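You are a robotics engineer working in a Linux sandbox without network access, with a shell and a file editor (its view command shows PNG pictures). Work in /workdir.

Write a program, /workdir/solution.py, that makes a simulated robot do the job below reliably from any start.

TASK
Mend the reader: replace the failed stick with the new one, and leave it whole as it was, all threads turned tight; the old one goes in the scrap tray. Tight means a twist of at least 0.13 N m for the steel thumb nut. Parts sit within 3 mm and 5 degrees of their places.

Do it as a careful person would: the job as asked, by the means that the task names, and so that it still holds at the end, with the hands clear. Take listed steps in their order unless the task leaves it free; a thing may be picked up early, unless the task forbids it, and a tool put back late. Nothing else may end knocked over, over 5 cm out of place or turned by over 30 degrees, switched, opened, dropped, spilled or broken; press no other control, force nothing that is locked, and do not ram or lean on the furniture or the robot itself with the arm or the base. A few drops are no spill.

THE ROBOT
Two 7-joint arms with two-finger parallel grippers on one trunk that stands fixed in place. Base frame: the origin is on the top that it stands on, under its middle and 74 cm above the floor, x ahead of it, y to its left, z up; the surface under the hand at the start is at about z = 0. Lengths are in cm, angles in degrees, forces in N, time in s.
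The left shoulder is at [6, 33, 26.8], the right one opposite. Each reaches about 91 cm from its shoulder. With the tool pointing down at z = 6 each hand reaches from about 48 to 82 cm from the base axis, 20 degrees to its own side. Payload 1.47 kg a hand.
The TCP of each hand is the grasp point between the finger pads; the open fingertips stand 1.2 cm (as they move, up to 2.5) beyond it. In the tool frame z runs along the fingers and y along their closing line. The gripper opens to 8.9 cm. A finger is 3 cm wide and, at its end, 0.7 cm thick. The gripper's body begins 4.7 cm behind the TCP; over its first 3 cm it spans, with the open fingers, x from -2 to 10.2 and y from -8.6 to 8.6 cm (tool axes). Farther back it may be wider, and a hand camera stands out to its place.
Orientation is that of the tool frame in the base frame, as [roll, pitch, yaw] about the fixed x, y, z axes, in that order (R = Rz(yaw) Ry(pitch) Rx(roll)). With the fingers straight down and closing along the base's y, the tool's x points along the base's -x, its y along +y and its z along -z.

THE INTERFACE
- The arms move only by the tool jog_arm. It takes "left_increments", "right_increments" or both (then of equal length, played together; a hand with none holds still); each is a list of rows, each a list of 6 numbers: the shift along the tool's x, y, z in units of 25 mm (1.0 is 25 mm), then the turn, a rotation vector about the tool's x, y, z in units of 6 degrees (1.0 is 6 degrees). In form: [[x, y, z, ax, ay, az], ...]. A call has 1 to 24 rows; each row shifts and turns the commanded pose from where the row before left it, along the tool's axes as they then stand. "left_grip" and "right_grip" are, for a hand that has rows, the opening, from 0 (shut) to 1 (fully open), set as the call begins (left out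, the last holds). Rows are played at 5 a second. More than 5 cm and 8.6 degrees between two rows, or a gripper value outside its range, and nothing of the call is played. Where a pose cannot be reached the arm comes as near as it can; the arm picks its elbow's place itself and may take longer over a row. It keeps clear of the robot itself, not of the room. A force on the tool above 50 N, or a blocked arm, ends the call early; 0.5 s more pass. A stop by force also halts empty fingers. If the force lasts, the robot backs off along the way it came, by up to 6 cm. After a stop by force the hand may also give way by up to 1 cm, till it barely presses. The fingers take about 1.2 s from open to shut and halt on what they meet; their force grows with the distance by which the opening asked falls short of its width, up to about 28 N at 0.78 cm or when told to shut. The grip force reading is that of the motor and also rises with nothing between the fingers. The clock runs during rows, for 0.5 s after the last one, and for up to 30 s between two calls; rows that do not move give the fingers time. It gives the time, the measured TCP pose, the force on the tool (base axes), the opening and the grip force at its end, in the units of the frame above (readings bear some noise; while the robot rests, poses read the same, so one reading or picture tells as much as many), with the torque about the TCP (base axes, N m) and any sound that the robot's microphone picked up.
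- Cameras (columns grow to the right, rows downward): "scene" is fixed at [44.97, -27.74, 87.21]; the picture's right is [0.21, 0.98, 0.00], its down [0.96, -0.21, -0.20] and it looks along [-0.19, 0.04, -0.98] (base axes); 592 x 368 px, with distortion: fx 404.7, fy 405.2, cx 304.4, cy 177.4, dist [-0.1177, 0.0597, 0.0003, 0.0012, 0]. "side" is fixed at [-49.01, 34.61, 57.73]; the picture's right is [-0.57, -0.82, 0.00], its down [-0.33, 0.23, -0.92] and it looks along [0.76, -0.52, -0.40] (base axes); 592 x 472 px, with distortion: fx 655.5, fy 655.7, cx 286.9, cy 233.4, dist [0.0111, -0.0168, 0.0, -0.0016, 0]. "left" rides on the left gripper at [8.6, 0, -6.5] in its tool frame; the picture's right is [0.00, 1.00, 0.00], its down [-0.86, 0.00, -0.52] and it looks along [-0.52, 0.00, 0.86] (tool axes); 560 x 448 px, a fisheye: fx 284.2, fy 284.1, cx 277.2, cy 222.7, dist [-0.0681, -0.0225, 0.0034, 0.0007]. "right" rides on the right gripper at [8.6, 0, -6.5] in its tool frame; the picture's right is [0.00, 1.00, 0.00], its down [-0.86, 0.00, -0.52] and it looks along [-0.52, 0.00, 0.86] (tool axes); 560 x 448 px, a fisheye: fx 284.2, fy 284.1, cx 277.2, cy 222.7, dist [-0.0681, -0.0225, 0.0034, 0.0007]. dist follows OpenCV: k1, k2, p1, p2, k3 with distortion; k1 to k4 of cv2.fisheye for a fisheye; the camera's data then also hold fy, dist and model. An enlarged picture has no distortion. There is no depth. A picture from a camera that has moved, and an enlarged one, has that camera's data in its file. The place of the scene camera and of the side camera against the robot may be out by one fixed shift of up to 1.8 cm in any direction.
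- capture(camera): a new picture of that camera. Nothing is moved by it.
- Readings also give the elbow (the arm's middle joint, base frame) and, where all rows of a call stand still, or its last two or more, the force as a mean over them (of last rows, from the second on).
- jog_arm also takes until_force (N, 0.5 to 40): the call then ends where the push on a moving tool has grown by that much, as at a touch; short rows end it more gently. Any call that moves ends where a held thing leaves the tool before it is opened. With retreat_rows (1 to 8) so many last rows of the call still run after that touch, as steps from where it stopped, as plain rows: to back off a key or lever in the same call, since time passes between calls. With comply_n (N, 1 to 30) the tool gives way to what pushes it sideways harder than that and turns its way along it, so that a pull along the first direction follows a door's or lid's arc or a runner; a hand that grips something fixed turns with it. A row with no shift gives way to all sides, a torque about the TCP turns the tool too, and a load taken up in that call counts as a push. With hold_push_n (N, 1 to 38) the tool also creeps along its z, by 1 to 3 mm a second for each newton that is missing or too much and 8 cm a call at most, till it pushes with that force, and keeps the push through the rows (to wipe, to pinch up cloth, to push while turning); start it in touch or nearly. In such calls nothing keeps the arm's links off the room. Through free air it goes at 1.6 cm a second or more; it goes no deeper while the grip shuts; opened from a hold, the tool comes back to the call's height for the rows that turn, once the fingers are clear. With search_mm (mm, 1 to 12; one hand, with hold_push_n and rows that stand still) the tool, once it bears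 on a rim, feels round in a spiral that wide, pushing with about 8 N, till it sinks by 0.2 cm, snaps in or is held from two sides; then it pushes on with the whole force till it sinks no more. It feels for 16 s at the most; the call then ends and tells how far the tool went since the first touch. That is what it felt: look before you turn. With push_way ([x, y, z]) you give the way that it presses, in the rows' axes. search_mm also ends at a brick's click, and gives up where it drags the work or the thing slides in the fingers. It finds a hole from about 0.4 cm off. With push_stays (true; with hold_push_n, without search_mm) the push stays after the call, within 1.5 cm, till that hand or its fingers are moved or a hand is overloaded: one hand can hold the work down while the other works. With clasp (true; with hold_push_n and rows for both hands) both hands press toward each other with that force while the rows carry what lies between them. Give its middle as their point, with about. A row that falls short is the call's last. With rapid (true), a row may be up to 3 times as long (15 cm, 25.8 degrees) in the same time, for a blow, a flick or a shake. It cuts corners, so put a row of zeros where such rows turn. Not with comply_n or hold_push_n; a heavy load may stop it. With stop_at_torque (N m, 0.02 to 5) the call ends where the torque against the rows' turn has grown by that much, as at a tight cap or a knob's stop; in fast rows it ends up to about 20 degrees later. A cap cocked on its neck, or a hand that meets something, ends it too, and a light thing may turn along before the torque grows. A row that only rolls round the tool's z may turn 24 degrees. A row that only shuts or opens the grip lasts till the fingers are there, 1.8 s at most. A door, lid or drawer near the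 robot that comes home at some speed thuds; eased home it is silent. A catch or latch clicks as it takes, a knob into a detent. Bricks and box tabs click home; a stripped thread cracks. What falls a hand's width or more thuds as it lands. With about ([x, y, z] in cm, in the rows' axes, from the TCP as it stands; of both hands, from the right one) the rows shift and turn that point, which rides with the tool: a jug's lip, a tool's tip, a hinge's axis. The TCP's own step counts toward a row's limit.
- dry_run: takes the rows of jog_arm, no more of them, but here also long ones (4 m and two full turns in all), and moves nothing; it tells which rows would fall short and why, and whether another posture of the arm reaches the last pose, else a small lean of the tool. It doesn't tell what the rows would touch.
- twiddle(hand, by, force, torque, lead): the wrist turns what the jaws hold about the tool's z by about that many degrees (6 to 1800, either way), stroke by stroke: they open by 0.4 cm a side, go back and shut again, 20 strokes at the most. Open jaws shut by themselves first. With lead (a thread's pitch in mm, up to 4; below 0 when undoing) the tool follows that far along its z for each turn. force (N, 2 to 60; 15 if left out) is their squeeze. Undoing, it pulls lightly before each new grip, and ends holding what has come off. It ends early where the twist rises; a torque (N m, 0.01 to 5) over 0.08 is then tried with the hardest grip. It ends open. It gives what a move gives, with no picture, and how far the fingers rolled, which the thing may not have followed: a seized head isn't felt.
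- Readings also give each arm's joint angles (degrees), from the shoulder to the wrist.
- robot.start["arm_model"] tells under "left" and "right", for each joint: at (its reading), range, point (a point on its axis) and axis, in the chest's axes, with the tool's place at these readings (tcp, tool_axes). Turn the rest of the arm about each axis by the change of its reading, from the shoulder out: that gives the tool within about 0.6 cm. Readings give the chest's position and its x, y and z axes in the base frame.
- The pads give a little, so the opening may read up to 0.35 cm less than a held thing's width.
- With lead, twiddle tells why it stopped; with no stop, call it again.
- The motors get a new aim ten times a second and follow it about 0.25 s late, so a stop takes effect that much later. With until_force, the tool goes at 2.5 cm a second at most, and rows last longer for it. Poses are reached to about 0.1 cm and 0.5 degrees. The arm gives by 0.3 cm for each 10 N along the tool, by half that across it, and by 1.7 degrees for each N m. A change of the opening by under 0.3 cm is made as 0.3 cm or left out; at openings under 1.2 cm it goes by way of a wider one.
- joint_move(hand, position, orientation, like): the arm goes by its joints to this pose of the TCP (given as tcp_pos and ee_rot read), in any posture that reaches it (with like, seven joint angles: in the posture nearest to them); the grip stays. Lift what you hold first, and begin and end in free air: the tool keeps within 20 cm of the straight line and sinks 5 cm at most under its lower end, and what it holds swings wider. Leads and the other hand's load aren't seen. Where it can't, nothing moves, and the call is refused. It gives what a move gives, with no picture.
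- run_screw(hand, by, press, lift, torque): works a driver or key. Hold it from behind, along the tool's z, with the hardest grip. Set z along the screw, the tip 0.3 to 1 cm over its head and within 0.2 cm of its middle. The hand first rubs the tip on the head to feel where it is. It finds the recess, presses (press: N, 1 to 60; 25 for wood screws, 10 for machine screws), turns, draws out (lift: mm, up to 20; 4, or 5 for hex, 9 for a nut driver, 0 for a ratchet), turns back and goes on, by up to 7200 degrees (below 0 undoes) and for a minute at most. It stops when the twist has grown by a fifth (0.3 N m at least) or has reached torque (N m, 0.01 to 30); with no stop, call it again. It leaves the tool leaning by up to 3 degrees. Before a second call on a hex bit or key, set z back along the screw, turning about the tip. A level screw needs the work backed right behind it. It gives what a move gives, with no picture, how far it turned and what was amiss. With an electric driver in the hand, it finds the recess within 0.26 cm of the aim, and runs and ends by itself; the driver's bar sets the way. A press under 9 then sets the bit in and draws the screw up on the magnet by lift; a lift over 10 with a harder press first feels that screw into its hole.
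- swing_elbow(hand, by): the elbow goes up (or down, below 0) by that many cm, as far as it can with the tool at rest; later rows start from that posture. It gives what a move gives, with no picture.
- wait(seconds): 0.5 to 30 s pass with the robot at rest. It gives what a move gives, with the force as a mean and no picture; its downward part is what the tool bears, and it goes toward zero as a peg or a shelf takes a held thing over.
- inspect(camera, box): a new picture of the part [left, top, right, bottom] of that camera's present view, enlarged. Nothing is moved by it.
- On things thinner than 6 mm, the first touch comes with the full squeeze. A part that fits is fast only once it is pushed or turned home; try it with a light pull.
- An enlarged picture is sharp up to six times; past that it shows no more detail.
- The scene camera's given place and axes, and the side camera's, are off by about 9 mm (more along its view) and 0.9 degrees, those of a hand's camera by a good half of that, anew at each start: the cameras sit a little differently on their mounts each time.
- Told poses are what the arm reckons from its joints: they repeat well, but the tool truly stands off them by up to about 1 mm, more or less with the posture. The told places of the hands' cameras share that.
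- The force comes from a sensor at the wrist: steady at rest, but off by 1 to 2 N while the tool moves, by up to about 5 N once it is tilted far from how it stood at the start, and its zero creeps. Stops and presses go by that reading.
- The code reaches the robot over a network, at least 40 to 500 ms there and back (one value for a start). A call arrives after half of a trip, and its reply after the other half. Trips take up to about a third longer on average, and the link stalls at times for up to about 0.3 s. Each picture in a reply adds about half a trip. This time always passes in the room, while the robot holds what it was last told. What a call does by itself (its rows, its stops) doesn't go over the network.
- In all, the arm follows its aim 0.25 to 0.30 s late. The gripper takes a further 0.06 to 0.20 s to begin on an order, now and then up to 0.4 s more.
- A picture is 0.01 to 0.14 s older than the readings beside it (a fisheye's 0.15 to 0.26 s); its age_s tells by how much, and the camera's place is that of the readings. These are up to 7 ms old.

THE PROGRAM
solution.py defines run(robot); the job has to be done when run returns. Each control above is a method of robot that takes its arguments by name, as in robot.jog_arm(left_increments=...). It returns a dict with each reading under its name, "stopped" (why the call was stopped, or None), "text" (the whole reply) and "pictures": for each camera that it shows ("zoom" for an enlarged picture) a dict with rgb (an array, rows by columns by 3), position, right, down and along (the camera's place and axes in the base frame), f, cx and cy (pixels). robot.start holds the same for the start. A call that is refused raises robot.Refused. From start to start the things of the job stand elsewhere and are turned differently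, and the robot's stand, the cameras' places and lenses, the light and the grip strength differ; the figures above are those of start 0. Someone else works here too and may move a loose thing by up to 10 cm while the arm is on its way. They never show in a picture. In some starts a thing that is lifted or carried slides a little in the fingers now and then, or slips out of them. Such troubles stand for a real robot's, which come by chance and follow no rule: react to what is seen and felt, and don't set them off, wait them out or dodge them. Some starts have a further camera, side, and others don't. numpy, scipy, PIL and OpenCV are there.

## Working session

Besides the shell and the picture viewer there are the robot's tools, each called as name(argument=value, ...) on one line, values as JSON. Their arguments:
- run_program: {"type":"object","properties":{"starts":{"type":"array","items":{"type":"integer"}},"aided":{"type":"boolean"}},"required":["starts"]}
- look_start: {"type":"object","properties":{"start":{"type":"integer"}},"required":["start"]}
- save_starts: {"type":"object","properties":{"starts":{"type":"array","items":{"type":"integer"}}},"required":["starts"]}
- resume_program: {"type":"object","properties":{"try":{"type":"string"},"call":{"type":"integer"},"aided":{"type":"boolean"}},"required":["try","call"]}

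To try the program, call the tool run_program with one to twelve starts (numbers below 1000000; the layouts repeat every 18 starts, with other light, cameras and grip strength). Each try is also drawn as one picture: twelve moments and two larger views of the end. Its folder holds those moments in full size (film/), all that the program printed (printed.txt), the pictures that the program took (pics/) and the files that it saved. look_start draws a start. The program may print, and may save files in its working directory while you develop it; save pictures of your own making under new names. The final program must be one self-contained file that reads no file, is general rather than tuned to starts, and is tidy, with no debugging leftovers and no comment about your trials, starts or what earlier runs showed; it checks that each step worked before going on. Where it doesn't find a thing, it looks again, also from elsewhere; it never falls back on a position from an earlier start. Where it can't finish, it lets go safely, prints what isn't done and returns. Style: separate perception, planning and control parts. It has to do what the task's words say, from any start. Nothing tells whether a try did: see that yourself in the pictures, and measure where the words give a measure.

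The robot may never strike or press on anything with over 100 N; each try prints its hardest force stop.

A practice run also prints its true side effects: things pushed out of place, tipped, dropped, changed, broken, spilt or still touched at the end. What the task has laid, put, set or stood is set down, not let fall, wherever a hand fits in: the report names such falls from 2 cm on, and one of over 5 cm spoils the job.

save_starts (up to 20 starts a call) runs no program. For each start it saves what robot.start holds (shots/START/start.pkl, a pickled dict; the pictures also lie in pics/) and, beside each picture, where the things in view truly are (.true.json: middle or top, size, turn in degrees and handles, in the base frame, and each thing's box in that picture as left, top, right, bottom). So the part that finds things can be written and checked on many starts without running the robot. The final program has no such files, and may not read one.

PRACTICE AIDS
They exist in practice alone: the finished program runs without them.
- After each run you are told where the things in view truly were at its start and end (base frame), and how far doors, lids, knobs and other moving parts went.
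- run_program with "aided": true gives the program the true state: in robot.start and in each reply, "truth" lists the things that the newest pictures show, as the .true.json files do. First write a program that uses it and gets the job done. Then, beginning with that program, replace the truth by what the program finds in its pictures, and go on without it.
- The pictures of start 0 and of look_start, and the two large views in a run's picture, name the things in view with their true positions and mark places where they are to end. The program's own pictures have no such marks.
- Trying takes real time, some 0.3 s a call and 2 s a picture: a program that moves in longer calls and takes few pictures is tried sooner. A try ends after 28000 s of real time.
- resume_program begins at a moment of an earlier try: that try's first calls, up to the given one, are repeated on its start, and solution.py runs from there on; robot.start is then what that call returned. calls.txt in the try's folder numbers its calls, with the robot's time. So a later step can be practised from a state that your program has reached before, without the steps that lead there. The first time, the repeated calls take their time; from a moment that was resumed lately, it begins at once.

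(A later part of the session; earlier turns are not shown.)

run_program(starts=[36,37,38,39,40,41,60,63,64,67,69,70], aided=true)

```text
start 36: the program ran to its end; ended at 1061 s after 502 calls; force stops 0; side effects: none; picture: runs/037_start36/film.png
truly, at the start (base frame, cm): reader base middle [30.0, -15.5, 2.0], turned -44.0 degrees; heat sink middle [30.0, -15.5, 3.1], turned -44.0 degrees; fan hood middle [30.0, -15.5, 3.8], turned -44.0 degrees; new stick middle [17.2, -32.2, 0.4], turned 3.0 degrees; steel thumb nut middle [24.2, -10.0, 3.5], turned -44.0 degrees; steel thumb nut middle [35.8, -21.1, 3.5], turned -44.0 degrees; failed stick middle [30.2, -15.8, 1.8], turned 46.0 degrees; scrap tray top [31.2, -35.6, 0.4], turned 91.0 degrees; side panel middle [43.5, 16.7, 5.8], turned -90.0 degrees; scrap tray middle [31.2, -35.6, 1.1], turned 91.0 degrees; reader leaflet middle [58.5, -18.2, 13.3], turned -76.0 degrees; side panel middle [47.1, 16.7, 5.8], turned -90.0 degrees; red thumb nut middle [33.5, 8.2, 0.6], turned -90.0 degrees; backup cell middle [24.5, 9.2, 2.5], turned -90.0 degrees; red thumb nut middle [33.5, 13.7, 0.6], turned -90.0 degrees; case fan middle [25.5, 15.7, 2.9], turned -90.0 degrees
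truly, at the end (base frame, cm): reader base middle [30.0, -15.5, 2.0], turned -43.0 degrees; heat sink middle [37.1, -4.0, 0.9], turned -59.0 degrees; fan hood middle [17.4, -19.1, 1.2], turned -29.0 degrees; new stick middle [17.2, -32.2, 0.4], turned 3.0 degrees; retaining plug middle [26.6, 2.0, 1.3], turned -164.0 degrees; steel thumb nut middle [26.6, 2.0, 0.6], turned 111.0 degrees; steel thumb nut middle [22.1, -1.2, 0.6], turned 52.0 degrees; failed stick middle [31.2, -35.6, 0.8], turned -179.0 degrees; scrap tray top [31.2, -35.6, 0.4], turned 91.0 degrees
 put the plug aside
== 10 [400 812s] draw the old stick from its socket
== 11 [449 910s] put the old stick in the tray
== 12 [468 948s] lay the new stick in
[468 948s] Trouble: no hand reaches there; trying another way.
[495 1011s] Trouble: no hand reaches there; trying another way.
[495 1011s] Trouble: no hand reaches there; trying another way.
[495 1011s] Trouble: no hand reaches there; trying another way.
[495 1011s] Trouble: no hand reaches there; trying another way.
[495 1011s] Trouble: no hand reaches there; trying another way.
[495 1011s] Trouble: no hand reaches there; trying another way.
[495 1011s] Trouble: no hand reaches there; trying another way.
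[495 1011s] Trouble: no hand reaches there; trying another way.
[495 1011s] Trouble: the new stick does not go into its place; beginning the step again.
== 12 [497 1027s] lay the new stick in
[497 1027s] Trouble: no hand reaches there; trying another way.
[497 1027s] Trouble: no hand reaches there; trying another way.
[497 1027s] Trouble: no hand reaches there; trying another way.
[497 1027s] Trouble: no hand reaches there; trying another way.
[497 1027s] Trouble: no hand reaches there; trying another way.
[497 1027s] Trouble: no hand reaches there; trying another way.
[497 1027s] Trouble: no hand reaches there; trying another way.
[497 1027s] Trouble: no hand reaches there; trying another way.
[497 1027s] Trouble: no hand reaches there; trying another way.
[497 1027s] Trouble: the new stick does not go into its place; beginning the step again.
== 12 [498 1040s] lay the new stick in
[498 1040s] Trouble: no hand reaches there; trying another way.
[498 1040s] Trouble: no hand reaches there; trying another way.
[498 1040s] Trouble: no hand reaches there; trying another way.
[498 1040s] Trouble: no hand reaches there; trying another way.
[498 1040s] Trouble: no hand reaches there; trying another way.
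[498 1040s] Trouble: no hand reaches there; trying another way.
[498 1040s] Trouble: no hand reaches there; trying another way.
[498 1040s] Trouble: no hand reaches there; trying another way.
[498 1040s] Trouble: no hand reaches there; trying another way.
[498 1040s] Could not lay the new stick in: the new stick does not go into its place.
[502 1061s] Not done: lay the new stick in; push the new stick home; push the plug in; put the heat sink on; put the hood on; put the first nut on; tighten the first nut; put the second nut on; tighten the second nut; check the work.
END calls 502 sim 1061 real 1277 cpu 69

start 37: the program ran to its end; ended at 483 s after 210 calls; force stops 0; side effects: none; picture: runs/037_start37/film.png
truly, at the start (base frame, cm): reader base middle [32.9, -3.1, 2.0], turned -117.0 degrees; heat sink middle [32.9, -3.1, 3.1], turned -117.0 degrees; fan hood middle [32.9, -3.1, 3.8], turned -117.0 degrees; new stick middle [20.9, -22.6, 0.4], turned -9.0 degrees; steel thumb nut middle [36.5, 4.0, 3.5], turned -117.0 degrees; steel thumb nut middle [29.2, -10.2, 3.5], turned -117.0 degrees; scrap tray top [30.0, -23.3, 0.4], turned -90.0 degrees; scrap tray middle [30.0, -23.3, 1.1], turned -90.0 degrees; side panel middle [38.5, 26.7, 5.8], turned -90.0 degrees; side panel middle [42.1, 26.7, 5.8], turned -90.0 degrees; red thumb nut middle [28.5, 18.2, 0.6], turned -90.0 degrees; reader leaflet middle [61.6, -15.6, 13.3], turned -91.0 degrees; side panel holder middle [40.0, 26.7, 0.8], turned -90.0 degrees; red thumb nut middle [28.5, 23.7, 0.6], turned -90.0 degrees; backup cell middle [19.5, 19.2, 2.5], turned -90.0 degrees; case fan middle [20.5, 25.7, 2.9], turned -90.0 degrees
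truly, at the end (base frame, cm): reader base middle [32.8, -3.2, 2.0], turned -117.0 degrees; heat sink middle [32.8, -3.2, 3.1], turned -117.0 degrees; fan hood middle [32.8, -3.2, 3.8], turned -117.0 degrees; new stick middle [20.9, -22.6, 0.4], turned -9.0 degrees; steel thumb nut middle [36.5, 3.9, 3.5], turned -117.0 degrees; steel thumb nut middle [36.3, -18.6, 1.1], turned -119.0 degrees; scrap tray top [30.0, -23.3, 0.4], turned -90.0 degrees
== 0 [0 0s] find the reader, the new stick and the tray
== 1 [52 119s] undo the first nut
== 2 [162 360s] put the first nut aside
[175 386s] Trouble: the first nut slipped out of the fingers; looking for it.
[191 430s] Trouble: the first nut is not where it fell; looking for it.
[204 463s] Trouble: the fingers can't get at the first nut where it lies; beginning the step again.
== 2 [205 467s] put the first nut aside
[205 467s] Trouble: the fingers can't get at the first nut where it lies; beginning the step again.
== 2 [206 469s] put the first nut aside
[206 469s] Could not put the first nut aside: the fingers can't get at the first nut where it lies.
[210 483s] Not done: put the first nut aside; undo the second nut; put the second nut aside; take the hood off; take the heat sink off; look into the reader; pull the plug; put the plug aside; draw the old stick from its socket; put the old stick in the tray; lay the new stick in; push the new stick home; push the plug in; put the heat sink on; put the hood on; put the first nut on; tighten the first nut; put the second nut on; tighten the second nut; check the work.
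END calls 210 sim 483 real 539 cpu 42

start 38: the program ran to its end; ended at 1727 s after 889 calls; force stops 0; side effects: none; picture: runs/037_start38/film.png
truly, at the start (base frame, cm): reader base middle [29.4, -1.4, 2.0], turned -131.0 degrees; heat sink middle [29.4, -1.4, 3.1], turned -131.0 degrees; fan hood middle [29.4, -1.4, 3.8], turned -131.0 degrees; new stick middle [13.7, -14.3, 0.4], turned 26.0 degrees; steel thumb nut middle [34.6, 4.6, 3.5], turned -131.0 degrees; steel thumb nut middle [24.2, -7.5, 3.5], turned -131.0 degrees; scrap tray top [30.0, -23.3, 0.4], turned -90.0 degrees; reader leaflet middle [59.4, -4.2, 13.3], turned -83.0 degrees; side panel middle [42.1, 26.7, 5.8], turned -90.0 degrees; scrap tray middle [30.0, -23.3, 1.1], turned -90.0 degrees; side panel middle [38.5, 26.7, 5.8], turned -90.0 degrees; side panel holder middle [40.0, 26.7, 0.8], turned -90.0 degrees; red thumb nut middle [28.5, 18.2, 0.6], turned -90.0 degrees; red thumb nut middle [28.5, 23.7, 0.6], turned -90.0 degrees; backup cell middle [19.5, 19.2, 2.5], turned -90.0 degrees; red thumb nut middle [28.5, 29.2, 0.6], turned -90.0 degrees
truly, at the end (base frame, cm): reader base middle [29.3, -1.5, 2.0], turned -131.0 degrees; heat sink middle [29.3, -1.5, 3.1], turned -131.0 degrees; fan hood middle [29.3, -1.5, 3.8], turned -131.0 degrees; new stick middle [29.1, -1.7, 1.8], turned -41.0 degrees; steel thumb nut middle [34.6, 4.6, 3.5], turned -38.0 degrees; steel thumb nut middle [24.0, -7.5, 3.5], turned 124.0 degrees; failed stick middle [30.0, -23.6, 0.8], turned 0.0 degrees; scrap tray top [30.0, -23.4, 0.4], turned -90.0 degrees
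== 0 [0 0s] find the reader, the new stick and the tray
== 1 [52 108s] undo the first nut
== 2 [162 313s] put the first nut aside
== 3 [178 341s] undo the second nut
== 4 [286 535s] put the second nut aside
== 5 [302 564s] take the hood off
[315 592s] Trouble: the hood slipped out of the fingers; looking for it.
== 6 [339 640s] take the heat sink off
== 7 [355 670s] look into the reader
== 8 [358 673s] pull the plug
== 9 [397 766s] put the plug aside
== 10 [411 790s] draw the old stick from its socket
== 11 [455 869s] put the old stick in the tray
== 12 [473 901s] lay the new stick in
== 13 [490 930s] push the new stick home
== 14 [538 1025s] push the plug in
== 15 [567 1075s] put the heat sink on
== 16 [584 1107s] put the hood on
== 17 [602 1141s] put the first nut on
[612 1162s] Trouble: the first nut slipped out of the fingers; looking for it.
[634 1227s] Trouble: the first nut is not where it fell; looking for it.
[697 1366s] Trouble: the first nut slipped out of the fingers; looking for it.
== 18 [745 1454s] tighten the first nut
== 19 [759 1476s] put the second nut on
== 20 [781 1513s] tighten the second nut
== 21 [884 1712s] check the work
[889 1727s] The reader is mended.
END calls 889 sim 1727 real 2271 cpu 128

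start 39: the program ran to its end; ended at 1972 s after 974 calls; force stops 0; side effects: none; picture: runs/037_start39/film.png
truly, at the start (base frame, cm): reader base middle [25.8, 5.0, 2.0], turned -93.0 degrees; heat sink middle [25.8, 5.0, 3.1], turned -93.0 degrees; fan hood middle [25.8, 5.0, 3.8], turned -93.0 degrees; new stick middle [22.4, -21.6, 0.4], turned 33.0 degrees; retaining plug middle [26.0, 9.2, 1.8], turned -93.0 degrees; steel thumb nut middle [26.2, 13.0, 3.5], turned -93.0 degrees; steel thumb nut middle [25.4, -3.0, 3.5], turned -93.0 degrees; failed stick middle [25.8, 4.7, 1.8], turned -3.0 degrees; scrap tray top [10.8, -18.5, 0.4], turned -55.0 degrees; side panel middle [42.1, 26.7, 5.8], turned -90.0 degrees; side panel middle [38.5, 26.7, 5.8], turned -90.0 degrees; side panel holder middle [40.0, 26.7, 0.8], turned -90.0 degrees; red thumb nut middle [28.5, 23.7, 0.6], turned -90.0 degrees; red thumb nut middle [28.5, 18.2, 0.6], turned -90.0 degrees; red thumb nut middle [28.5, 29.2, 0.6], turned -90.0 degrees; dust filter middle [20.5, 29.1, 4.0], turned -90.0 degrees
truly, at the end (base frame, cm): reader base middle [25.7, 5.1, 2.0], turned -92.0 degrees; heat sink middle [25.7, 5.0, 3.1], turned -92.0 degrees; fan hood middle [25.7, 5.0, 3.8], turned -92.0 degrees; new stick middle [25.7, 4.8, 1.8], turned -2.0 degrees; retaining plug middle [25.8, 9.3, 1.8], turned 106.0 degrees; steel thumb nut middle [26.0, 13.1, 3.5], turned 7.0 degrees; steel thumb nut middle [25.3, -2.9, 3.5], turned -155.0 degrees; failed stick middle [10.3, -17.7, 0.8], turned -145.0 degrees; scrap tray top [10.8, -18.5, 0.4], turned -55.0 degrees
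== 0 [0 0s] find the reader, the new stick and the tray
== 1 [64 132s] undo the first nut
== 2 [174 349s] put the first nut aside
== 3 [190 377s] undo the second nut
== 4 [299 577s] put the second nut aside
== 5 [316 610s] take the hood off
== 6 [333 646s] take the heat sink off
== 7 [349 680s] look into the reader
== 8 [352 684s] pull the plug
== 9 [386 761s] put the plug aside
== 10 [397 778s] draw the old stick from its socket
== 11 [444 875s] put the old stick in the tray
== 12 [468 918s] lay the new stick in
== 13 [495 960s] push the new stick home
== 14 [542 1057s] push the plug in
[555 1085s] Trouble: the plug slipped out of the fingers; looking for it.
[597 1196s] Trouble: the plug is not where it fell; looking for it.
[612 1241s] Trouble: the plug is not where it fell; looking for it.
== 15 [668 1362s] put the heat sink on
== 16 [690 1402s] put the hood on
== 17 [712 1448s] put the first nut on
== 18 [738 1495s] tighten the first nut
== 19 [842 1707s] put the second nut on
== 20 [865 1750s] tighten the second nut
== 21 [969 1954s] check the work
[974 1972s] The reader is mended.
END calls 974 sim 1972 real 2609 cpu 116

start 40: the program ran to its end; ended at 1654 s after 893 calls; force stops 0; side effects: none; picture: runs/037_start40/film.png
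truly, at the start (base frame, cm): reader base middle [30.1, 5.2, 2.0], turned -92.0 degrees; heat sink middle [30.1, 5.2, 3.1], turned -92.0 degrees; fan hood middle [30.1, 5.2, 3.8], turned -92.0 degrees; new stick middle [12.5, -11.9, 0.4], turned -13.0 degrees; steel thumb nut middle [30.4, 13.2, 3.5], turned -92.0 degrees; steel thumb nut middle [29.8, -2.8, 3.5], turned -92.0 degrees; scrap tray top [30.2, -12.1, 0.4], turned 2.0 degrees; reader leaflet middle [56.2, -15.0, 13.3], turned -85.0 degrees; scrap tray middle [30.2, -12.1, 1.1], turned 2.0 degrees; side panel middle [38.5, 26.7, 5.8], turned -90.0 degrees; side panel middle [42.1, 26.7, 5.8], turned -90.0 degrees; red thumb nut middle [28.5, 18.2, 0.6], turned -90.0 degrees; red thumb nut middle [28.5, 23.7, 0.6], turned -90.0 degrees; side panel holder middle [40.0, 26.7, 0.8], turned -90.0 degrees; backup cell middle [19.5, 19.2, 2.5], turned -90.0 degrees; case fan middle [20.5, 25.7, 2.9], turned -90.0 degrees
truly, at the end (base frame, cm): reader base middle [30.0, 5.2, 2.0], turned -92.0 degrees; heat sink middle [29.9, 5.3, 3.1], turned -92.0 degrees; fan hood middle [29.9, 5.3, 3.8], turned -92.0 degrees; new stick middle [30.0, 4.9, 1.8], turned -2.0 degrees; retaining plug middle [30.1, 9.4, 1.8], turned -93.0 degrees; steel thumb nut middle [30.2, 13.2, 3.5], turned -119.0 degrees; steel thumb nut middle [29.8, -2.8, 3.5], turned -150.0 degrees; failed stick middle [30.3, -12.1, 0.8], turned -88.0 degrees; scrap tray top [30.3, -12.0, 0.4], turned 2.0 degrees
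== 0 [0 0s] find the reader, the new stick and the tray
== 1 [52 96s] undo the first nut
== 2 [164 291s] put the first nut aside
== 3 [180 316s] undo the second nut
== 4 [288 496s] put the second nut aside
== 5 [304 522s] take the hood off
== 6 [321 554s] take the heat sink off
== 7 [337 583s] look into the reader
== 8 [340 586s] pull the plug
== 9 [382 674s] put the plug aside
== 10 [393 693s] draw the old stick from its socket
== 11 [434 768s] put the old stick in the tray
== 12 [455 809s] lay the new stick in
[473 855s] Trouble: the new stick slipped out of the fingers; looking for it.
[488 898s] Trouble: the new stick is not where it fell; looking for it.
== 13 [529 978s] push the new stick home
== 14 [574 1058s] push the plug in
== 15 [606 1120s] put the heat sink on
== 16 [623 1150s] put the hood on
== 17 [642 1184s] put the first nut on
== 18 [663 1222s] tighten the first nut
== 19 [767 1424s] put the second nut on
== 20 [784 1451s] tighten the second nut
== 21 [888 1638s] check the work
[893 1654s] The reader is mended.
END calls 893 sim 1654 real 2257 cpu 82

start 41: the program ran to its end; ended at 2172 s after 1023 calls; force stops 0; side effects: none; picture: runs/037_start41/film.png
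truly, at the start (base frame, cm): reader base middle [21.0, -3.7, 2.0], turned -110.0 degrees; heat sink middle [21.0, -3.7, 3.1], turned -110.0 degrees; fan hood middle [21.0, -3.7, 3.8], turned -110.0 degrees; new stick middle [21.9, -29.5, 0.4], turned -24.0 degrees; retaining plug middle [22.4, 0.3, 1.8], turned -110.0 degrees; steel thumb nut middle [23.7, 3.8, 3.5], turned -110.0 degrees; steel thumb nut middle [18.3, -11.2, 3.5], turned -110.0 degrees; failed stick middle [20.9, -4.0, 1.8], turned -20.0 degrees; scrap tray top [35.0, -22.6, 0.4], turned -149.0 degrees; side panel middle [47.1, 21.7, 5.8], turned -90.0 degrees; side panel middle [43.5, 21.7, 5.8], turned -90.0 degrees; red thumb nut middle [33.5, 13.2, 0.6], turned -90.0 degrees; reader leaflet middle [58.6, -18.4, 13.3], turned -90.0 degrees; side panel holder middle [45.0, 21.7, 0.8], turned -90.0 degrees; red thumb nut middle [33.5, 18.7, 0.6], turned -90.0 degrees; scrap tray middle [35.0, -22.6, 1.1], turned -149.0 degrees
truly, at the end (base frame, cm): reader base middle [20.7, -3.3, 2.0], turned -112.0 degrees; heat sink middle [20.6, -3.3, 3.1], turned -112.0 degrees; fan hood middle [20.7, -3.2, 3.8], turned -112.0 degrees; new stick middle [20.5, -3.6, 1.8], turned -22.0 degrees; retaining plug middle [22.2, 0.6, 1.8], turned -19.0 degrees; steel thumb nut middle [23.6, 4.1, 3.5], turned -27.0 degrees; steel thumb nut middle [17.7, -10.7, 3.5], turned -26.0 degrees; failed stick middle [35.1, -22.5, 0.8], turned 122.0 degrees; scrap tray top [35.0, -22.6, 0.4], turned -149.0 degrees
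== 0 [0 0s] find the reader, the new stick and the tray
== 1 [52 116s] undo the first nut
== 2 [164 342s] put the first nut aside
== 3 [180 374s] undo the second nut
== 4 [288 582s] put the second nut aside
== 5 [304 611s] take the hood off
== 6 [320 647s] take the heat sink off
[329 667s] Trouble: the heat sink slipped out of the fingers; looking for it.
== 7 [355 726s] look into the reader
== 8 [358 730s] pull the plug
== 9 [400 834s] put the plug aside
== 10 [411 856s] draw the old stick from its socket
== 11 [547 1142s] put the old stick in the tray
== 12 [567 1189s] lay the new stick in
== 13 [596 1263s] push the new stick home
== 14 [636 1342s] push the plug in
== 15 [669 1411s] put the heat sink on
[682 1437s] Trouble: the heat sink slipped out of the fingers; looking for it.
== 16 [727 1537s] put the hood on
== 17 [760 1633s] put the first nut on
== 18 [789 1690s] tighten the first nut
== 19 [893 1904s] put the second nut on
== 20 [915 1944s] tighten the second nut
== 21 [1018 2156s] check the work
[1023 2172s] The reader is mended.
END calls 1023 sim 2172 real 2760 cpu 80

start 60: the program ran to its end; ended at 4332 s after 2204 calls; force stops 0; side effects: none; picture: runs/037_start60/film.png
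truly, at the start (base frame, cm): reader base middle [18.1, 5.8, 2.0], turned -55.0 degrees; heat sink middle [18.1, 5.8, 3.1], turned -55.0 degrees; fan hood middle [18.1, 5.8, 3.8], turned -55.0 degrees; new stick middle [12.8, -19.3, 0.4], turned 9.0 degrees; steel thumb nut middle [13.5, 12.3, 3.5], turned -55.0 degrees; steel thumb nut middle [22.7, -0.8, 3.5], turned -55.0 degrees; scrap tray top [30.6, -15.4, 0.4], turned -32.0 degrees; side panel middle [42.1, 26.7, 5.8], turned -90.0 degrees; side panel middle [38.5, 26.7, 5.8], turned -90.0 degrees; reader leaflet middle [55.8, -6.3, 13.3], turned -91.0 degrees; side panel holder middle [40.0, 26.7, 0.8], turned -90.0 degrees; scrap tray middle [30.6, -15.4, 1.1], turned -32.0 degrees; red thumb nut middle [28.5, 29.2, 0.6], turned -90.0 degrees; red thumb nut middle [28.5, 23.7, 0.6], turned -90.0 degrees; red thumb nut middle [28.5, 34.7, 0.6], turned -90.0 degrees; red thumb nut middle [28.5, 18.2, 0.6], turned -90.0 degrees
truly, at the end (base frame, cm): reader base middle [18.3, 6.0, 2.0], turned -58.0 degrees; heat sink middle [18.4, 6.0, 3.1], turned -58.0 degrees; fan hood middle [18.3, 6.1, 3.8], turned -58.0 degrees; new stick middle [18.5, 5.7, 1.8], turned 32.0 degrees; retaining plug middle [16.1, 9.6, 1.8], turned 30.0 degrees; steel thumb nut middle [14.1, 12.8, 3.5], turned 104.0 degrees; steel thumb nut middle [22.5, -0.8, 3.5], turned 60.0 degrees; failed stick middle [30.8, -15.5, 0.8], turned -122.0 degrees; scrap tray top [30.6, -15.4, 0.4], turned -32.0 degrees
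== 0 [0 0s] find the reader, the new stick and the tray
== 1 [52 105s] undo the first nut
== 2 [162 301s] put the first nut aside
== 3 [178 327s] undo the second nut
== 4 [286 513s] put the second nut aside
== 5 [303 543s] take the hood off
== 6 [318 571s] take the heat sink off
== 7 [334 601s] look into the reader
== 8 [338 608s] pull the plug
== 9 [374 686s] put the plug aside
== 10 [387 713s] draw the old stick from its socket
== 11 [437 802s] put the old stick in the tray
== 12 [456 836s] lay the new stick in
== 13 [521 970s] push the new stick home
== 14 [560 1039s] push the plug in
== 15 [593 1098s] put the heat sink on
== 16 [611 1128s] put the hood on
== 17 [633 1179s] put the first nut on
== 18 [654 1213s] tighten the first nut
== 19 [758 1411s] put the second nut on
[771 1434s] Trouble: the second nut slipped out of the fingers; looking for it.
== 20 [828 1531s] tighten the second nut
[1283 2461s] Trouble: the second nut does not come tight on the hood; beginning the step again.
== 20 [1285 2466s] tighten the second nut
[1740 3389s] Trouble: the second nut does not come tight on the hood; beginning the step again.
== 20 [1742 3395s] tighten the second nut
[2197 4313s] Could not tighten the second nut: the second nut does not come tight on the hood.
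[2204 4332s] Not done: tighten the second nut; check the work.
END calls 2204 sim 4332 real 6124 cpu 82

start 63: the program ran to its end; ended at 783 s after 407 calls; force stops 0; side effects: none; picture: runs/037_start63/film.png
truly, at the start (base frame, cm): reader base middle [22.1, -12.9, 2.0], turned -52.0 degrees; heat sink middle [22.1, -12.9, 3.1], turned -52.0 degrees; fan hood middle [22.1, -12.9, 3.8], turned -52.0 degrees; new stick middle [10.5, -22.9, 0.4], turned -8.0 degrees; steel thumb nut middle [17.1, -6.6, 3.5], turned -52.0 degrees; steel thumb nut middle [27.0, -19.2, 3.5], turned -52.0 degrees; failed stick middle [22.3, -13.2, 1.8], turned 38.0 degrees; scrap tray top [25.0, -33.3, 0.4], turned -90.0 degrees; reader leaflet middle [47.3, -21.9, 13.3], turned -78.0 degrees; side panel middle [37.1, 16.7, 5.8], turned -90.0 degrees; side panel middle [33.5, 16.7, 5.8], turned -90.0 degrees; red thumb nut middle [23.5, 8.2, 0.6], turned -90.0 degrees; side panel holder middle [35.0, 16.7, 0.8], turned -90.0 degrees; red thumb nut middle [23.5, 13.7, 0.6], turned -90.0 degrees; backup cell middle [14.5, 9.2, 2.5], turned -90.0 degrees; scrap tray middle [25.0, -33.3, 1.1], turned -90.0 degrees
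truly, at the end (base frame, cm): reader base middle [22.0, -12.9, 2.0], turned -52.0 degrees; heat sink middle [-4.0, -17.9, 0.9], turned -7.0 degrees; fan hood middle [24.5, 1.6, 1.2], turned -22.0 degrees; new stick middle [10.5, -22.9, 0.4], turned -8.0 degrees; retaining plug middle [16.5, -13.0, 0.8], turned 33.0 degrees; steel thumb nut middle [33.5, -25.4, 0.6], turned -75.0 degrees; steel thumb nut middle [8.2, -13.5, 0.6], turned 43.0 degrees; failed stick middle [22.2, -13.1, 1.8], turned 38.0 degrees; scrap tray top [25.0, -33.3, 0.4], turned -90.0 degrees
== 0 [0 0s] find the reader, the new stick and the tray
== 1 [61 129s] undo the first nut
== 2 [171 326s] put the first nut aside
== 3 [187 354s] undo the second nut
== 4 [295 540s] put the second nut aside
== 5 [311 570s] take the hood off
== 6 [327 599s] take the heat sink off
== 7 [343 630s] look into the reader
== 8 [347 639s] pull the plug
== 9 [385 727s] put the plug aside
[389 738s] Trouble: the plug slipped out of the fingers; looking for it.
[400 759s] Trouble: the fingers can't get at the plug where it lies; beginning the step again.
== 9 [402 767s] put the plug aside
[402 767s] Trouble: the fingers can't get at the plug where it lies; beginning the step again.
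== 9 [403 769s] put the plug aside
[403 769s] Could not put the plug aside: the fingers can't get at the plug where it lies.
[407 783s] Not done: put the plug aside; draw the old stick from its socket; put the old stick in the tray; lay the new stick in; push the new stick home; push the plug in; put the heat sink on; put the hood on; put the first nut on; tighten the first nut; put the second nut on; tighten the second nut; check the work.
END calls 407 sim 783 real 943 cpu 42

start 64: the program ran to its end; ended at 1772 s after 980 calls; force stops 0; side effects: none; picture: runs/037_start64/film.png
truly, at the start (base frame, cm): reader base middle [21.5, 2.7, 2.0], turned -88.0 degrees; heat sink middle [21.5, 2.7, 3.1], turned -88.0 degrees; fan hood middle [21.5, 2.7, 3.8], turned -88.0 degrees; new stick middle [27.9, -12.6, 0.4], turned 3.0 degrees; steel thumb nut middle [21.2, 10.7, 3.5], turned -88.0 degrees; steel thumb nut middle [21.7, -5.3, 3.5], turned -88.0 degrees; failed stick middle [21.5, 2.4, 1.8], turned 2.0 degrees; scrap tray top [35.0, -23.3, 0.4], turned -90.0 degrees; side panel middle [43.5, 26.7, 5.8], turned -90.0 degrees; side panel middle [47.1, 26.7, 5.8], turned -90.0 degrees; reader leaflet middle [61.2, -15.5, 13.3], turned -86.0 degrees; side panel holder middle [45.0, 26.7, 0.8], turned -90.0 degrees; red thumb nut middle [33.5, 18.2, 0.6], turned -90.0 degrees; red thumb nut middle [33.5, 23.7, 0.6], turned -90.0 degrees; red thumb nut middle [33.5, 29.2, 0.6], turned -90.0 degrees; scrap tray middle [35.0, -23.3, 1.1], turned -90.0 degrees
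truly, at the end (base frame, cm): reader base middle [21.5, 2.7, 2.0], turned -88.0 degrees; heat sink middle [21.5, 2.7, 3.1], turned -87.0 degrees; fan hood middle [21.5, 2.8, 3.8], turned -87.0 degrees; new stick middle [21.5, 2.4, 1.8], turned 2.0 degrees; retaining plug middle [21.3, 6.9, 1.8], turned 47.0 degrees; steel thumb nut middle [21.1, 10.7, 3.5], turned -166.0 degrees; steel thumb nut middle [21.8, -5.3, 3.5], turned -170.0 degrees; failed stick middle [35.0, -23.1, 0.8], turned 0.0 degrees; scrap tray top [35.0, -23.3, 0.4], turned -90.0 degrees
== 0 [0 0s] find the reader, the new stick and the tray
== 1 [52 102s] undo the first nut
== 2 [162 290s] put the first nut aside
== 3 [178 316s] undo the second nut
== 4 [287 497s] put the second nut aside
[296 511s] Trouble: the second nut slipped out of the fingers; looking for it.
== 5 [321 558s] take the hood off
== 6 [337 589s] take the heat sink off
== 7 [353 617s] look into the reader
== 8 [357 623s] pull the plug
== 9 [392 697s] put the plug aside
[398 706s] Trouble: the plug slipped out of the fingers; looking for it.
[453 820s] Trouble: the plug is not where it fell; looking for it.
== 10 [482 877s] draw the old stick from its socket
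== 11 [529 963s] put the old stick in the tray
== 12 [548 993s] lay the new stick in
== 13 [603 1082s] push the new stick home
== 14 [649 1169s] push the plug in
== 15 [677 1215s] put the heat sink on
== 16 [694 1243s] put the hood on
== 17 [715 1279s] put the first nut on
== 18 [734 1312s] tighten the first nut
== 19 [838 1496s] put the second nut on
== 20 [872 1570s] tighten the second nut
== 21 [975 1757s] check the work
[980 1772s] The reader is mended.
END calls 980 sim 1772 real 2461 cpu 121

start 67: the program ran to its end; ended at 1680 s after 909 calls; force stops 2, the hardest at 50 N; side effects: raid stand was pushed out of place; picture: runs/037_start67/film.png
truly, at the start (base frame, cm): reader base middle [25.6, -4.8, 2.0], turned -78.0 degrees; heat sink middle [25.6, -4.8, 3.1], turned -78.0 degrees; fan hood middle [25.6, -4.8, 3.8], turned -78.0 degrees; new stick middle [15.1, -23.6, 0.4], turned 29.0 degrees; steel thumb nut middle [24.0, 3.0, 3.5], turned -78.0 degrees; steel thumb nut middle [27.2, -12.6, 3.5], turned -78.0 degrees; scrap tray top [32.2, -21.7, 0.4], turned 10.0 degrees; side panel middle [42.1, 16.7, 5.8], turned -90.0 degrees; side panel middle [38.5, 16.7, 5.8], turned -90.0 degrees; side panel holder middle [40.0, 16.7, 0.8], turned -90.0 degrees; reader leaflet middle [56.1, -21.6, 13.3], turned -88.0 degrees; red thumb nut middle [28.5, 8.2, 0.6], turned -90.0 degrees; red thumb nut middle [28.5, 13.7, 0.6], turned -90.0 degrees; red thumb nut middle [28.5, 19.2, 0.6], turned -90.0 degrees; scrap tray middle [32.2, -21.7, 1.1], turned 10.0 degrees; case fan middle [20.5, 15.7, 2.9], turned -90.0 degrees
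truly, at the end (base frame, cm): reader base middle [25.7, -5.0, 2.0], turned -77.0 degrees; heat sink middle [25.7, -4.9, 3.1], turned -77.0 degrees; fan hood middle [25.7, -4.9, 3.8], turned -77.0 degrees; new stick middle [25.8, -5.3, 1.8], turned 13.0 degrees; steel thumb nut middle [23.9, 2.8, 3.5], turned 15.0 degrees; steel thumb nut middle [27.5, -12.8, 3.5], turned 171.0 degrees; failed stick middle [32.3, -21.7, 0.8], turned 101.0 degrees; scrap tray top [32.2, -21.7, 0.4], turned 10.0 degrees
== 0 [0 0s] find the reader, the new stick and the tray
== 1 [52 102s] undo the first nut
== 2 [162 291s] put the first nut aside
[199 380s] Trouble: the right arm falls short; trying another way.
== 3 [224 430s] undo the second nut
== 4 [333 612s] put the second nut aside
== 5 [349 637s] take the hood off
== 6 [365 664s] take the heat sink off
== 7 [381 692s] look into the reader
== 8 [384 695s] pull the plug
== 9 [422 772s] put the plug aside
== 10 [446 814s] draw the old stick from its socket
== 11 [492 901s] put the old stick in the tray
== 12 [513 942s] lay the new stick in
== 13 [533 984s] push the new stick home
== 14 [578 1071s] push the plug in
== 15 [620 1156s] put the heat sink on
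== 16 [637 1183s] put the hood on
== 17 [657 1220s] put the first nut on
== 18 [681 1263s] tighten the first nut
== 19 [785 1455s] put the second nut on
== 20 [802 1481s] tighten the second nut
== 21 [904 1666s] check the work
[909 1680s] The reader is mended.
END calls 909 sim 1680 real 2337 cpu 52

start 69: the program ran to its end; ended at 2156 s after 1121 calls; force stops 0; side effects: raid stand was pushed out of place; picture: runs/037_start69/film.png
truly, at the start (base frame, cm): reader base middle [25.6, -34.8, 2.0], turned -134.0 degrees; heat sink middle [25.6, -34.8, 3.1], turned -134.0 degrees; fan hood middle [25.6, -34.8, 3.8], turned -134.0 degrees; new stick middle [33.8, -61.1, 0.4], turned 8.0 degrees; steel thumb nut middle [31.1, -29.0, 3.5], turned -134.0 degrees; steel thumb nut middle [20.1, -40.6, 3.5], turned -134.0 degrees; scrap tray top [17.9, -53.9, 0.4], turned 96.0 degrees; side panel middle [47.1, -8.3, 5.8], turned -90.0 degrees; side panel middle [43.5, -8.3, 5.8], turned -90.0 degrees; side panel holder middle [45.0, -8.3, 0.8], turned -90.0 degrees; red thumb nut middle [33.5, -5.8, 0.6], turned -90.0 degrees; red thumb nut middle [33.5, -0.3, 0.6], turned -90.0 degrees; red thumb nut middle [33.5, -11.3, 0.6], turned -90.0 degrees; scrap tray middle [17.9, -53.9, 1.1], turned 96.0 degrees; controller card middle [25.5, 0.9, 4.3], turned -90.0 degrees; dust filter middle [25.5, -5.9, 4.0], turned -90.0 degrees
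truly, at the end (base frame, cm): reader base middle [25.8, -34.8, 2.0], turned -133.0 degrees; heat sink middle [25.8, -34.7, 3.1], turned 48.0 degrees; fan hood middle [25.8, -34.7, 3.8], turned -133.0 degrees; new stick middle [25.6, -35.0, 1.8], turned -43.0 degrees; retaining plug middle [28.7, -31.7, 1.8], turned 46.0 degrees; steel thumb nut middle [31.2, -28.9, 3.5], turned -16.0 degrees; steel thumb nut middle [20.4, -40.7, 3.5], turned -126.0 degrees; failed stick middle [18.1, -54.5, 0.8], turned -174.0 degrees; scrap tray top [17.9, -53.9, 0.4], turned 96.0 degrees
== 0 [0 0s] find the reader, the new stick and the tray
== 1 [63 124s] undo the first nut
== 2 [173 321s] put the first nut aside
== 3 [199 374s] undo the second nut
== 4 [309 562s] put the second nut aside
== 5 [330 609s] take the hood off
== 6 [354 659s] take the heat sink off
== 7 [370 689s] look into the reader
== 8 [378 712s] pull the plug
== 9 [415 785s] put the plug aside
== 10 [429 807s] draw the old stick from its socket
== 11 [484 917s] put the old stick in the tray
== 12 [512 976s] lay the new stick in
== 13 [534 1018s] push the new stick home
== 14 [577 1096s] push the plug in
== 15 [611 1152s] put the heat sink on
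[629 1193s] Trouble: the heat sink slid in the fingers; looking for it.
[710 1317s] Trouble: the right hand doesn't reach there; trying another way.
[771 1476s] Trouble: the left hand doesn't reach there; trying another way.
== 16 [813 1571s] put the hood on
== 17 [830 1603s] put the first nut on
[838 1624s] Trouble: the right hand doesn't reach there; trying another way.
== 18 [881 1693s] tighten the first nut
== 19 [987 1886s] put the second nut on
== 20 [1009 1934s] tighten the second nut
== 21 [1111 2120s] check the work
[1121 2156s] The reader is mended.
END calls 1121 sim 2156 real 2746 cpu 81

start 70: the program ran to its end; ended at 1536 s after 845 calls; force stops 0; side effects: none; picture: runs/037_start70/film.png
truly, at the start (base frame, cm): reader base middle [32.4, -2.9, 2.0], turned -121.0 degrees; heat sink middle [32.4, -2.9, 3.1], turned -121.0 degrees; fan hood middle [32.4, -2.9, 3.8], turned -121.0 degrees; new stick middle [16.4, -21.3, 0.4], turned 38.0 degrees; steel thumb nut middle [36.6, 3.9, 3.5], turned -121.0 degrees; steel thumb nut middle [28.3, -9.7, 3.5], turned -121.0 degrees; scrap tray top [30.0, -23.3, 0.4], turned -90.0 degrees; side panel middle [38.5, 26.7, 5.8], turned -90.0 degrees; side panel middle [42.1, 26.7, 5.8], turned -90.0 degrees; reader leaflet middle [57.1, -14.8, 13.3], turned -84.0 degrees; red thumb nut middle [28.5, 18.2, 0.6], turned -90.0 degrees; scrap tray middle [30.0, -23.3, 1.1], turned -90.0 degrees; side panel holder middle [40.0, 26.7, 0.8], turned -90.0 degrees; red thumb nut middle [28.5, 23.7, 0.6], turned -90.0 degrees; backup cell middle [19.5, 19.2, 2.5], turned -90.0 degrees; case fan middle [20.5, 25.7, 2.9], turned -90.0 degrees
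truly, at the end (base frame, cm): reader base middle [32.5, -2.7, 2.0], turned -122.0 degrees; heat sink middle [32.5, -2.7, 3.1], turned -121.0 degrees; fan hood middle [32.5, -2.7, 3.8], turned -122.0 degrees; new stick middle [32.3, -3.0, 1.8], turned -32.0 degrees; steel thumb nut middle [36.7, 4.1, 3.5], turned 149.0 degrees; steel thumb nut middle [28.3, -9.6, 3.5], turned -59.0 degrees; failed stick middle [30.0, -23.6, 0.8], turned -1.0 degrees; scrap tray top [30.0, -23.3, 0.4], turned -90.0 degrees
== 0 [0 0s] find the reader, the new stick and the tray
== 1 [62 127s] undo the first nut
== 2 [172 324s] put the first nut aside
== 3 [188 350s] undo the second nut
== 4 [296 532s] put the second nut aside
== 5 [312 560s] take the hood off
== 6 [329 592s] take the heat sink off
== 7 [345 621s] look into the reader
== 8 [348 624s] pull the plug
== 9 [388 714s] put the plug aside
== 10 [399 728s] draw the old stick from its socket
== 11 [442 801s] put the old stick in the tray
== 12 [461 836s] lay the new stick in
== 13 [489 893s] push the new stick home
== 14 [535 983s] push the plug in
== 15 [562 1027s] put the heat sink on
== 16 [580 1057s] put the hood on
== 17 [597 1088s] put the first nut on
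== 18 [614 1114s] tighten the first nut
== 19 [718 1298s] put the second nut on
== 20 [736 1329s] tighten the second nut
== 21 [840 1521s] check the work
[845 1535s] The reader is mended.
END calls 845 sim 1535 real 2027 cpu 51
```

```bash
cd /workdir && cat dev/lg.sh && echo ---36 && dev/lg.sh 037_start36 468 496 | cut -c1-200 | grep -v "FAIL in\|PRINT" | head -70
```

```text
#!/bin/bash
# lg.sh RUN [FROM TO]  compact log
f=$(ls -d /workdir/runs/$1*|head -1)/log.txt
awk -v a=${2:-0} -v b=${3:-99999} '($1+0>=a && $1+0<=b && $2+0>0) || (b==99999 && $2+0==0 && NR>3)' $f | sed -e 's/np.int64//g; s/array//g; s/  */ /g; s/\[ /[/g; s/ \]/]/g; s/jog_a //; s/stopped in row/row/; s/: the force on the tool changed by as much as was asked.*/ touch/; s/ cpu 0\.[0-9]//; s/-0\.\([] ]\)/0\1/g; s/0\.\([] ]\)/0\1/g' | cut -c1-230
---36
 468 947.8 REFIT old stick on tray True rating 1.00 moved [0.05 -0.02 -0.09 -0.01 -0.59 -0.06] ERR [0.17 0.08 -0.09] yaw 0.1 tilt 90
 468 947.8 CONFIRM True
 468 947.8 MOVE_PART True cpu 2.1
 468 947.8 ===== 12 lay the new stick in
 468 947.8 CHOOSE_VISIT ('right', (14))
 468 947.8 ROUTE ('left', ([-39.02, 59. , 34.]), 'top 34.0 cost 9.4')
 468 947.8 APPROACH (([-150., 0., -0., 98., 0., 81., 0]), '0.0')
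 468 947.8 ROUTE ('left', ([22.85, -11.95, 34.]), 'top 34.0 cost 0.0')
 469 954.7 l 17 [-18.28 7.96 -29.2 -0.1 -16.8 0.01] -> [23.04, -12.01, 34.16] [179.7, 0.2, -88.9] F [0.4, 0.4, 0.3] T [-0.07, 0.05, 0.02] w 3.21 q [77 1 -8 97 0 82 -20] 
 470 960.5 joint l 1 [0 0 0 0 0 0] -> [-35.59, 56.97, 34.0] [-179.9, -0.1, 150.0] F [0.4, 0.3, 0.8] T [-0.06, 0.06, 0.02] w 3.21 q [-136 0 -14 98 0 81 0] 
 470 960.5 ROUTE ('left', ([-39.02, 59. , 34.]), 'top 34.0 cost 0.0')
 471 962.8 l 7 [4. 0.01 0.01 -0.03 -0.03 0] -> [-39.01, 59.0, 34.0] [-179.9, -0.1, 149.9] F [0.3, 0.5, 0.8] T [-0.08, 0.03, 0.03] w 3.21 
 471 962.8 TRAVEL True
 472 964.4 r 1 [0 0 0 0 0 0] grip=3.2 -> [-39.04, -59.02, 33.99] [-179.9, 0.1, -150.1] F [0.2, 0.8, 0.3] T [-0.12, 0.04, -0.01] w 3.21 
 472 964.4 ROUTE ('right', ([17.04, -28.96, 7.51]), 'top 34.0 cost 18.9')
 472 964.4 APPROACH (([-36., 95., 150., 120., -55., 142., -175.]), '6.8')
 472 964.4 ROUTE ('right', ([-35.56, -57.01, 34.]), 'top 34.0 cost 0.0')
 473 966.9 r 7 [-4.01 0 0 -0.05 0.03 0.05] -> [-35.52, -57.02, 34.01] [-179.9, 0.1, -150.1] F [0.3, 1.1, 0.3] T [-0.15, 0.04, -0.01] w 3.21 
 474 969.7 joint r 1 [0 0 0 0 0 0] -> [34.14, -22.59, 34.02] [180.0, -0.1, -86.8] F [0.3, 1.2, 0.4] T [-0.18, 0.04, -0.01] w 3.21 q [-75 -75 41 124 46 118 50] 
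 474 969.7 ROUTE ('right', ([17.04, -28.96, 7.51]), 'top 34.0 cost 24.5')
 475 975.6 r 17 [-4.4 17.46 25.94 0.03 44.97 -0.02] -> [17.07, -29.02, 7.54] [179.7, -44.8, -86.3] F [0.3, 0.7, 0.6] T [-0.01, 0.03, -0.04] w 3.21 q [20 -31 51 172 0 68 145] 
 475 975.6 TRAVEL True
 476 975.6 RATE new stick right 0.97 [17.28 -32.51 0] yaw -86.5 moved [0.19 0.04 0 0 0 0.24] ERR [0.06 -0.03 0] yaw 0.5 tilt 90
 476 975.6 LOCATE True
 477 978.4 r 6 [-1.37 -0.02 1.62 0.17 0.06 -0.08] force=6 -> [17.08, -29.14, 5.72] [-179.8, -45.1, -86.7] F [0.5, 1.3, 0.1] T [-0.13, 0.04, -0.06] w 3.21 
 478 979.4 r 2 [-0.22 0.01 0.23 -0.04 -0.1 -0.16] -> [17.08, -29.13, 5.72] [-179.8, -45.1, -86.7] F [0.5, 1.2, 0.1] T [-0.13, 0.03, -0.06] w 3.21 
 479 980.5 r 2 [-0.21 0.01 0.24 -0.04 -0.1 -0.16] -> [17.08, -29.13, 5.72] [-179.8, -45.1, -86.7] F [0.5, 1.1, 0.0] T [-0.13, 0.04, -0.07] w 3.21 
 480 981.5 r 2 [-0.21 0.01 0.24 -0.04 -0.1 -0.16] -> [17.08, -29.13, 5.72] [-179.8, -45.1, -86.7] F [0.6, 1.1, 0.1] T [-0.12, 0.04, -0.07] w 3.21 
 481 982.5 r 8 [-1.91 0.01 1.93 -0.04 -0.1 -0.16] force=5 -> [17.08, -29.13, 5.72] [-179.8, -45.1, -86.7] F [0.5, 1.3, 0.1] T [-0.14, 0.03, -0.06] w 3.21 
 481 982.5 COME_DOWN False
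 482 983.5 r 1 [0 0 0 0 0 0] grip=3.2 -> [17.08, -29.13, 5.72] [-179.8, -45.1, -86.7] F [0.4, 1.3, 0.1] T [-0.13, 0.02, -0.05] w 3.21 
 483 985.2 r 4 [3.19 -0.01 -3.18 0 0 0] -> [17.08, -29.14, 10.2] [-179.8, -45.0, -86.7] F [0.5, 1.1, -0.1] T [-0.13, 0.04, -0.06] w 3.21 q [27 -36 43 171 -2 75 144] 
 483 985.2 CHOOSE_VISIT ('right', (20))
 484 987.2 r 1 [0 0 0 0 0 0] grip=3.2 -> [17.08, -29.15, 10.19] [-179.8, -45.1, -86.7] F [0.5, 1.0, -0.1] T [-0.12, 0.04, -0.07] w 3.21 
 484 987.2 ROUTE ('right', ([17.47, -35.64, 7.57]), 'top 19.4 cost 16.7')
 484 987.2 APPROACH (([43., 95., -150., 119., 55., 143., 175.]), '10.3')
 484 987.2 ROUTE ('right', ([34.35, -23.15, 34.]), 'top 34.0 cost 0.0')
 485 991.7 r 17 [5.16 -17.62 -23.09 -0.19 -45.08 0.08] -> [34.46, -23.18, 33.95] [179.6, 0.0, -86.6] F [0.1, 0.9, 0.1] T [-0.12, 0.01, 0.0] w 3.21 q [16 -34 2 129 1 85 104] 
 486 996.3 joint r 1 [0 0 0 0 0 0] -> [35.23, -39.75, 34.03] [179.9, -0.1, 93.4] F [0.2, 0.9, 0.2] T [-0.13, 0.03, -0.01] w 3.21 q [50 -51 -38 128 -29 96 -73] 
 486 996.3 ROUTE ('right', ([17.47, -35.64, 7.57]), 'top 34.0 cost 10.6')
 487 1000.6 r 17 [-3.56 -17.51 26. 0.07 37.97 0] -> [17.4, -35.6, 7.6] [-179.9, -37.8, 93.4] F [0.2, 0.4, 0.4] T [-0.08, 0.01, 0.02] w 3.21 q [4 -86 -86 172 -48 92 -98] 
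 487 1000.6 TRAVEL True
 488 1000.6 RATE new stick right 0.92 [17.2 -32.52 0] yaw -86.6 moved [0 -0.08 0 0 0 -0.11] ERR [-0.01 -0.04 0] yaw 0.4 tilt 90
 488 1000.6 LOCATE True
 489 1003.2 r 6 [-1.31 -0.06 1.65 -0.08 0.06 0.06] force=6 -> [17.45, -35.63, 6.04] [-179.9, -37.8, 93.4] F [0.2, 0.7, 0.0] T [-0.07, 0.02, 0.01] w 3.21 
 490 1004.3 r 2 [-0.36 -0.06 0.44 -0.09 0.2 -0.01] -> [17.45, -35.63, 6.05] [-179.9, -37.8, 93.4] F [0.2, 0.8, 0.0] T [-0.08, 0.02, 0.01] w 3.21 
 491 1005.3 r 2 [-0.37 -0.06 0.45 -0.09 0.2 -0.01] -> [17.45, -35.63, 6.05] [-179.9, -37.8, 93.4] F [0.2, 0.9, 0.1] T [-0.1, 0.02, 0.01] w 3.21 
 492 1006.3 r 2 [-0.37 -0.06 0.45 -0.09 0.2 -0.01] -> [17.45, -35.63, 6.05] [-179.9, -37.8, 93.4] F [0.2, 0.8, 0.2] T [-0.09, 0.02, 0.01] w 3.21 
 493 1007.3 r 9 [-1.84 -0.06 2.34 -0.09 0.2 -0.01] force=5 -> [17.45, -35.63, 6.05] [-179.9, -37.8, 93.4] F [0.2, 0.8, 0.1] T [-0.08, 0.01, 0.01] w 3.21 
 493 1007.3 COME_DOWN False
 494 1008.4 r 1 [0 0 0 0 0 0] grip=3.2 -> [17.45, -35.63, 6.05] [-179.9, -37.8, 93.4] F [0.2, 0.8, 0.0] T [-0.08, 0.02, 0.01] w 3.21 
 495 1011.1 r 5 [2.76 -0.01 -3.56 0 0 0] -> [17.37, -35.72, 10.52] [179.9, -38.1, 93.6] F [0.0, 0.6, 0.2] T [-0.07, -0.02, -0.01] w 3.21 q [-14 -53 -50 174 -12 77 -128] 
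 496 1023.1 r 2 [-0.06 -0.06 -0.02 -0.05 0.21 -0.11] -> [17.36, -35.72, 10.51] [-180.0, -38.2, 93.6] F [0.0, 0.5, 0.2] T [-0.07, -0.02, -0.02] w 3.21 
```

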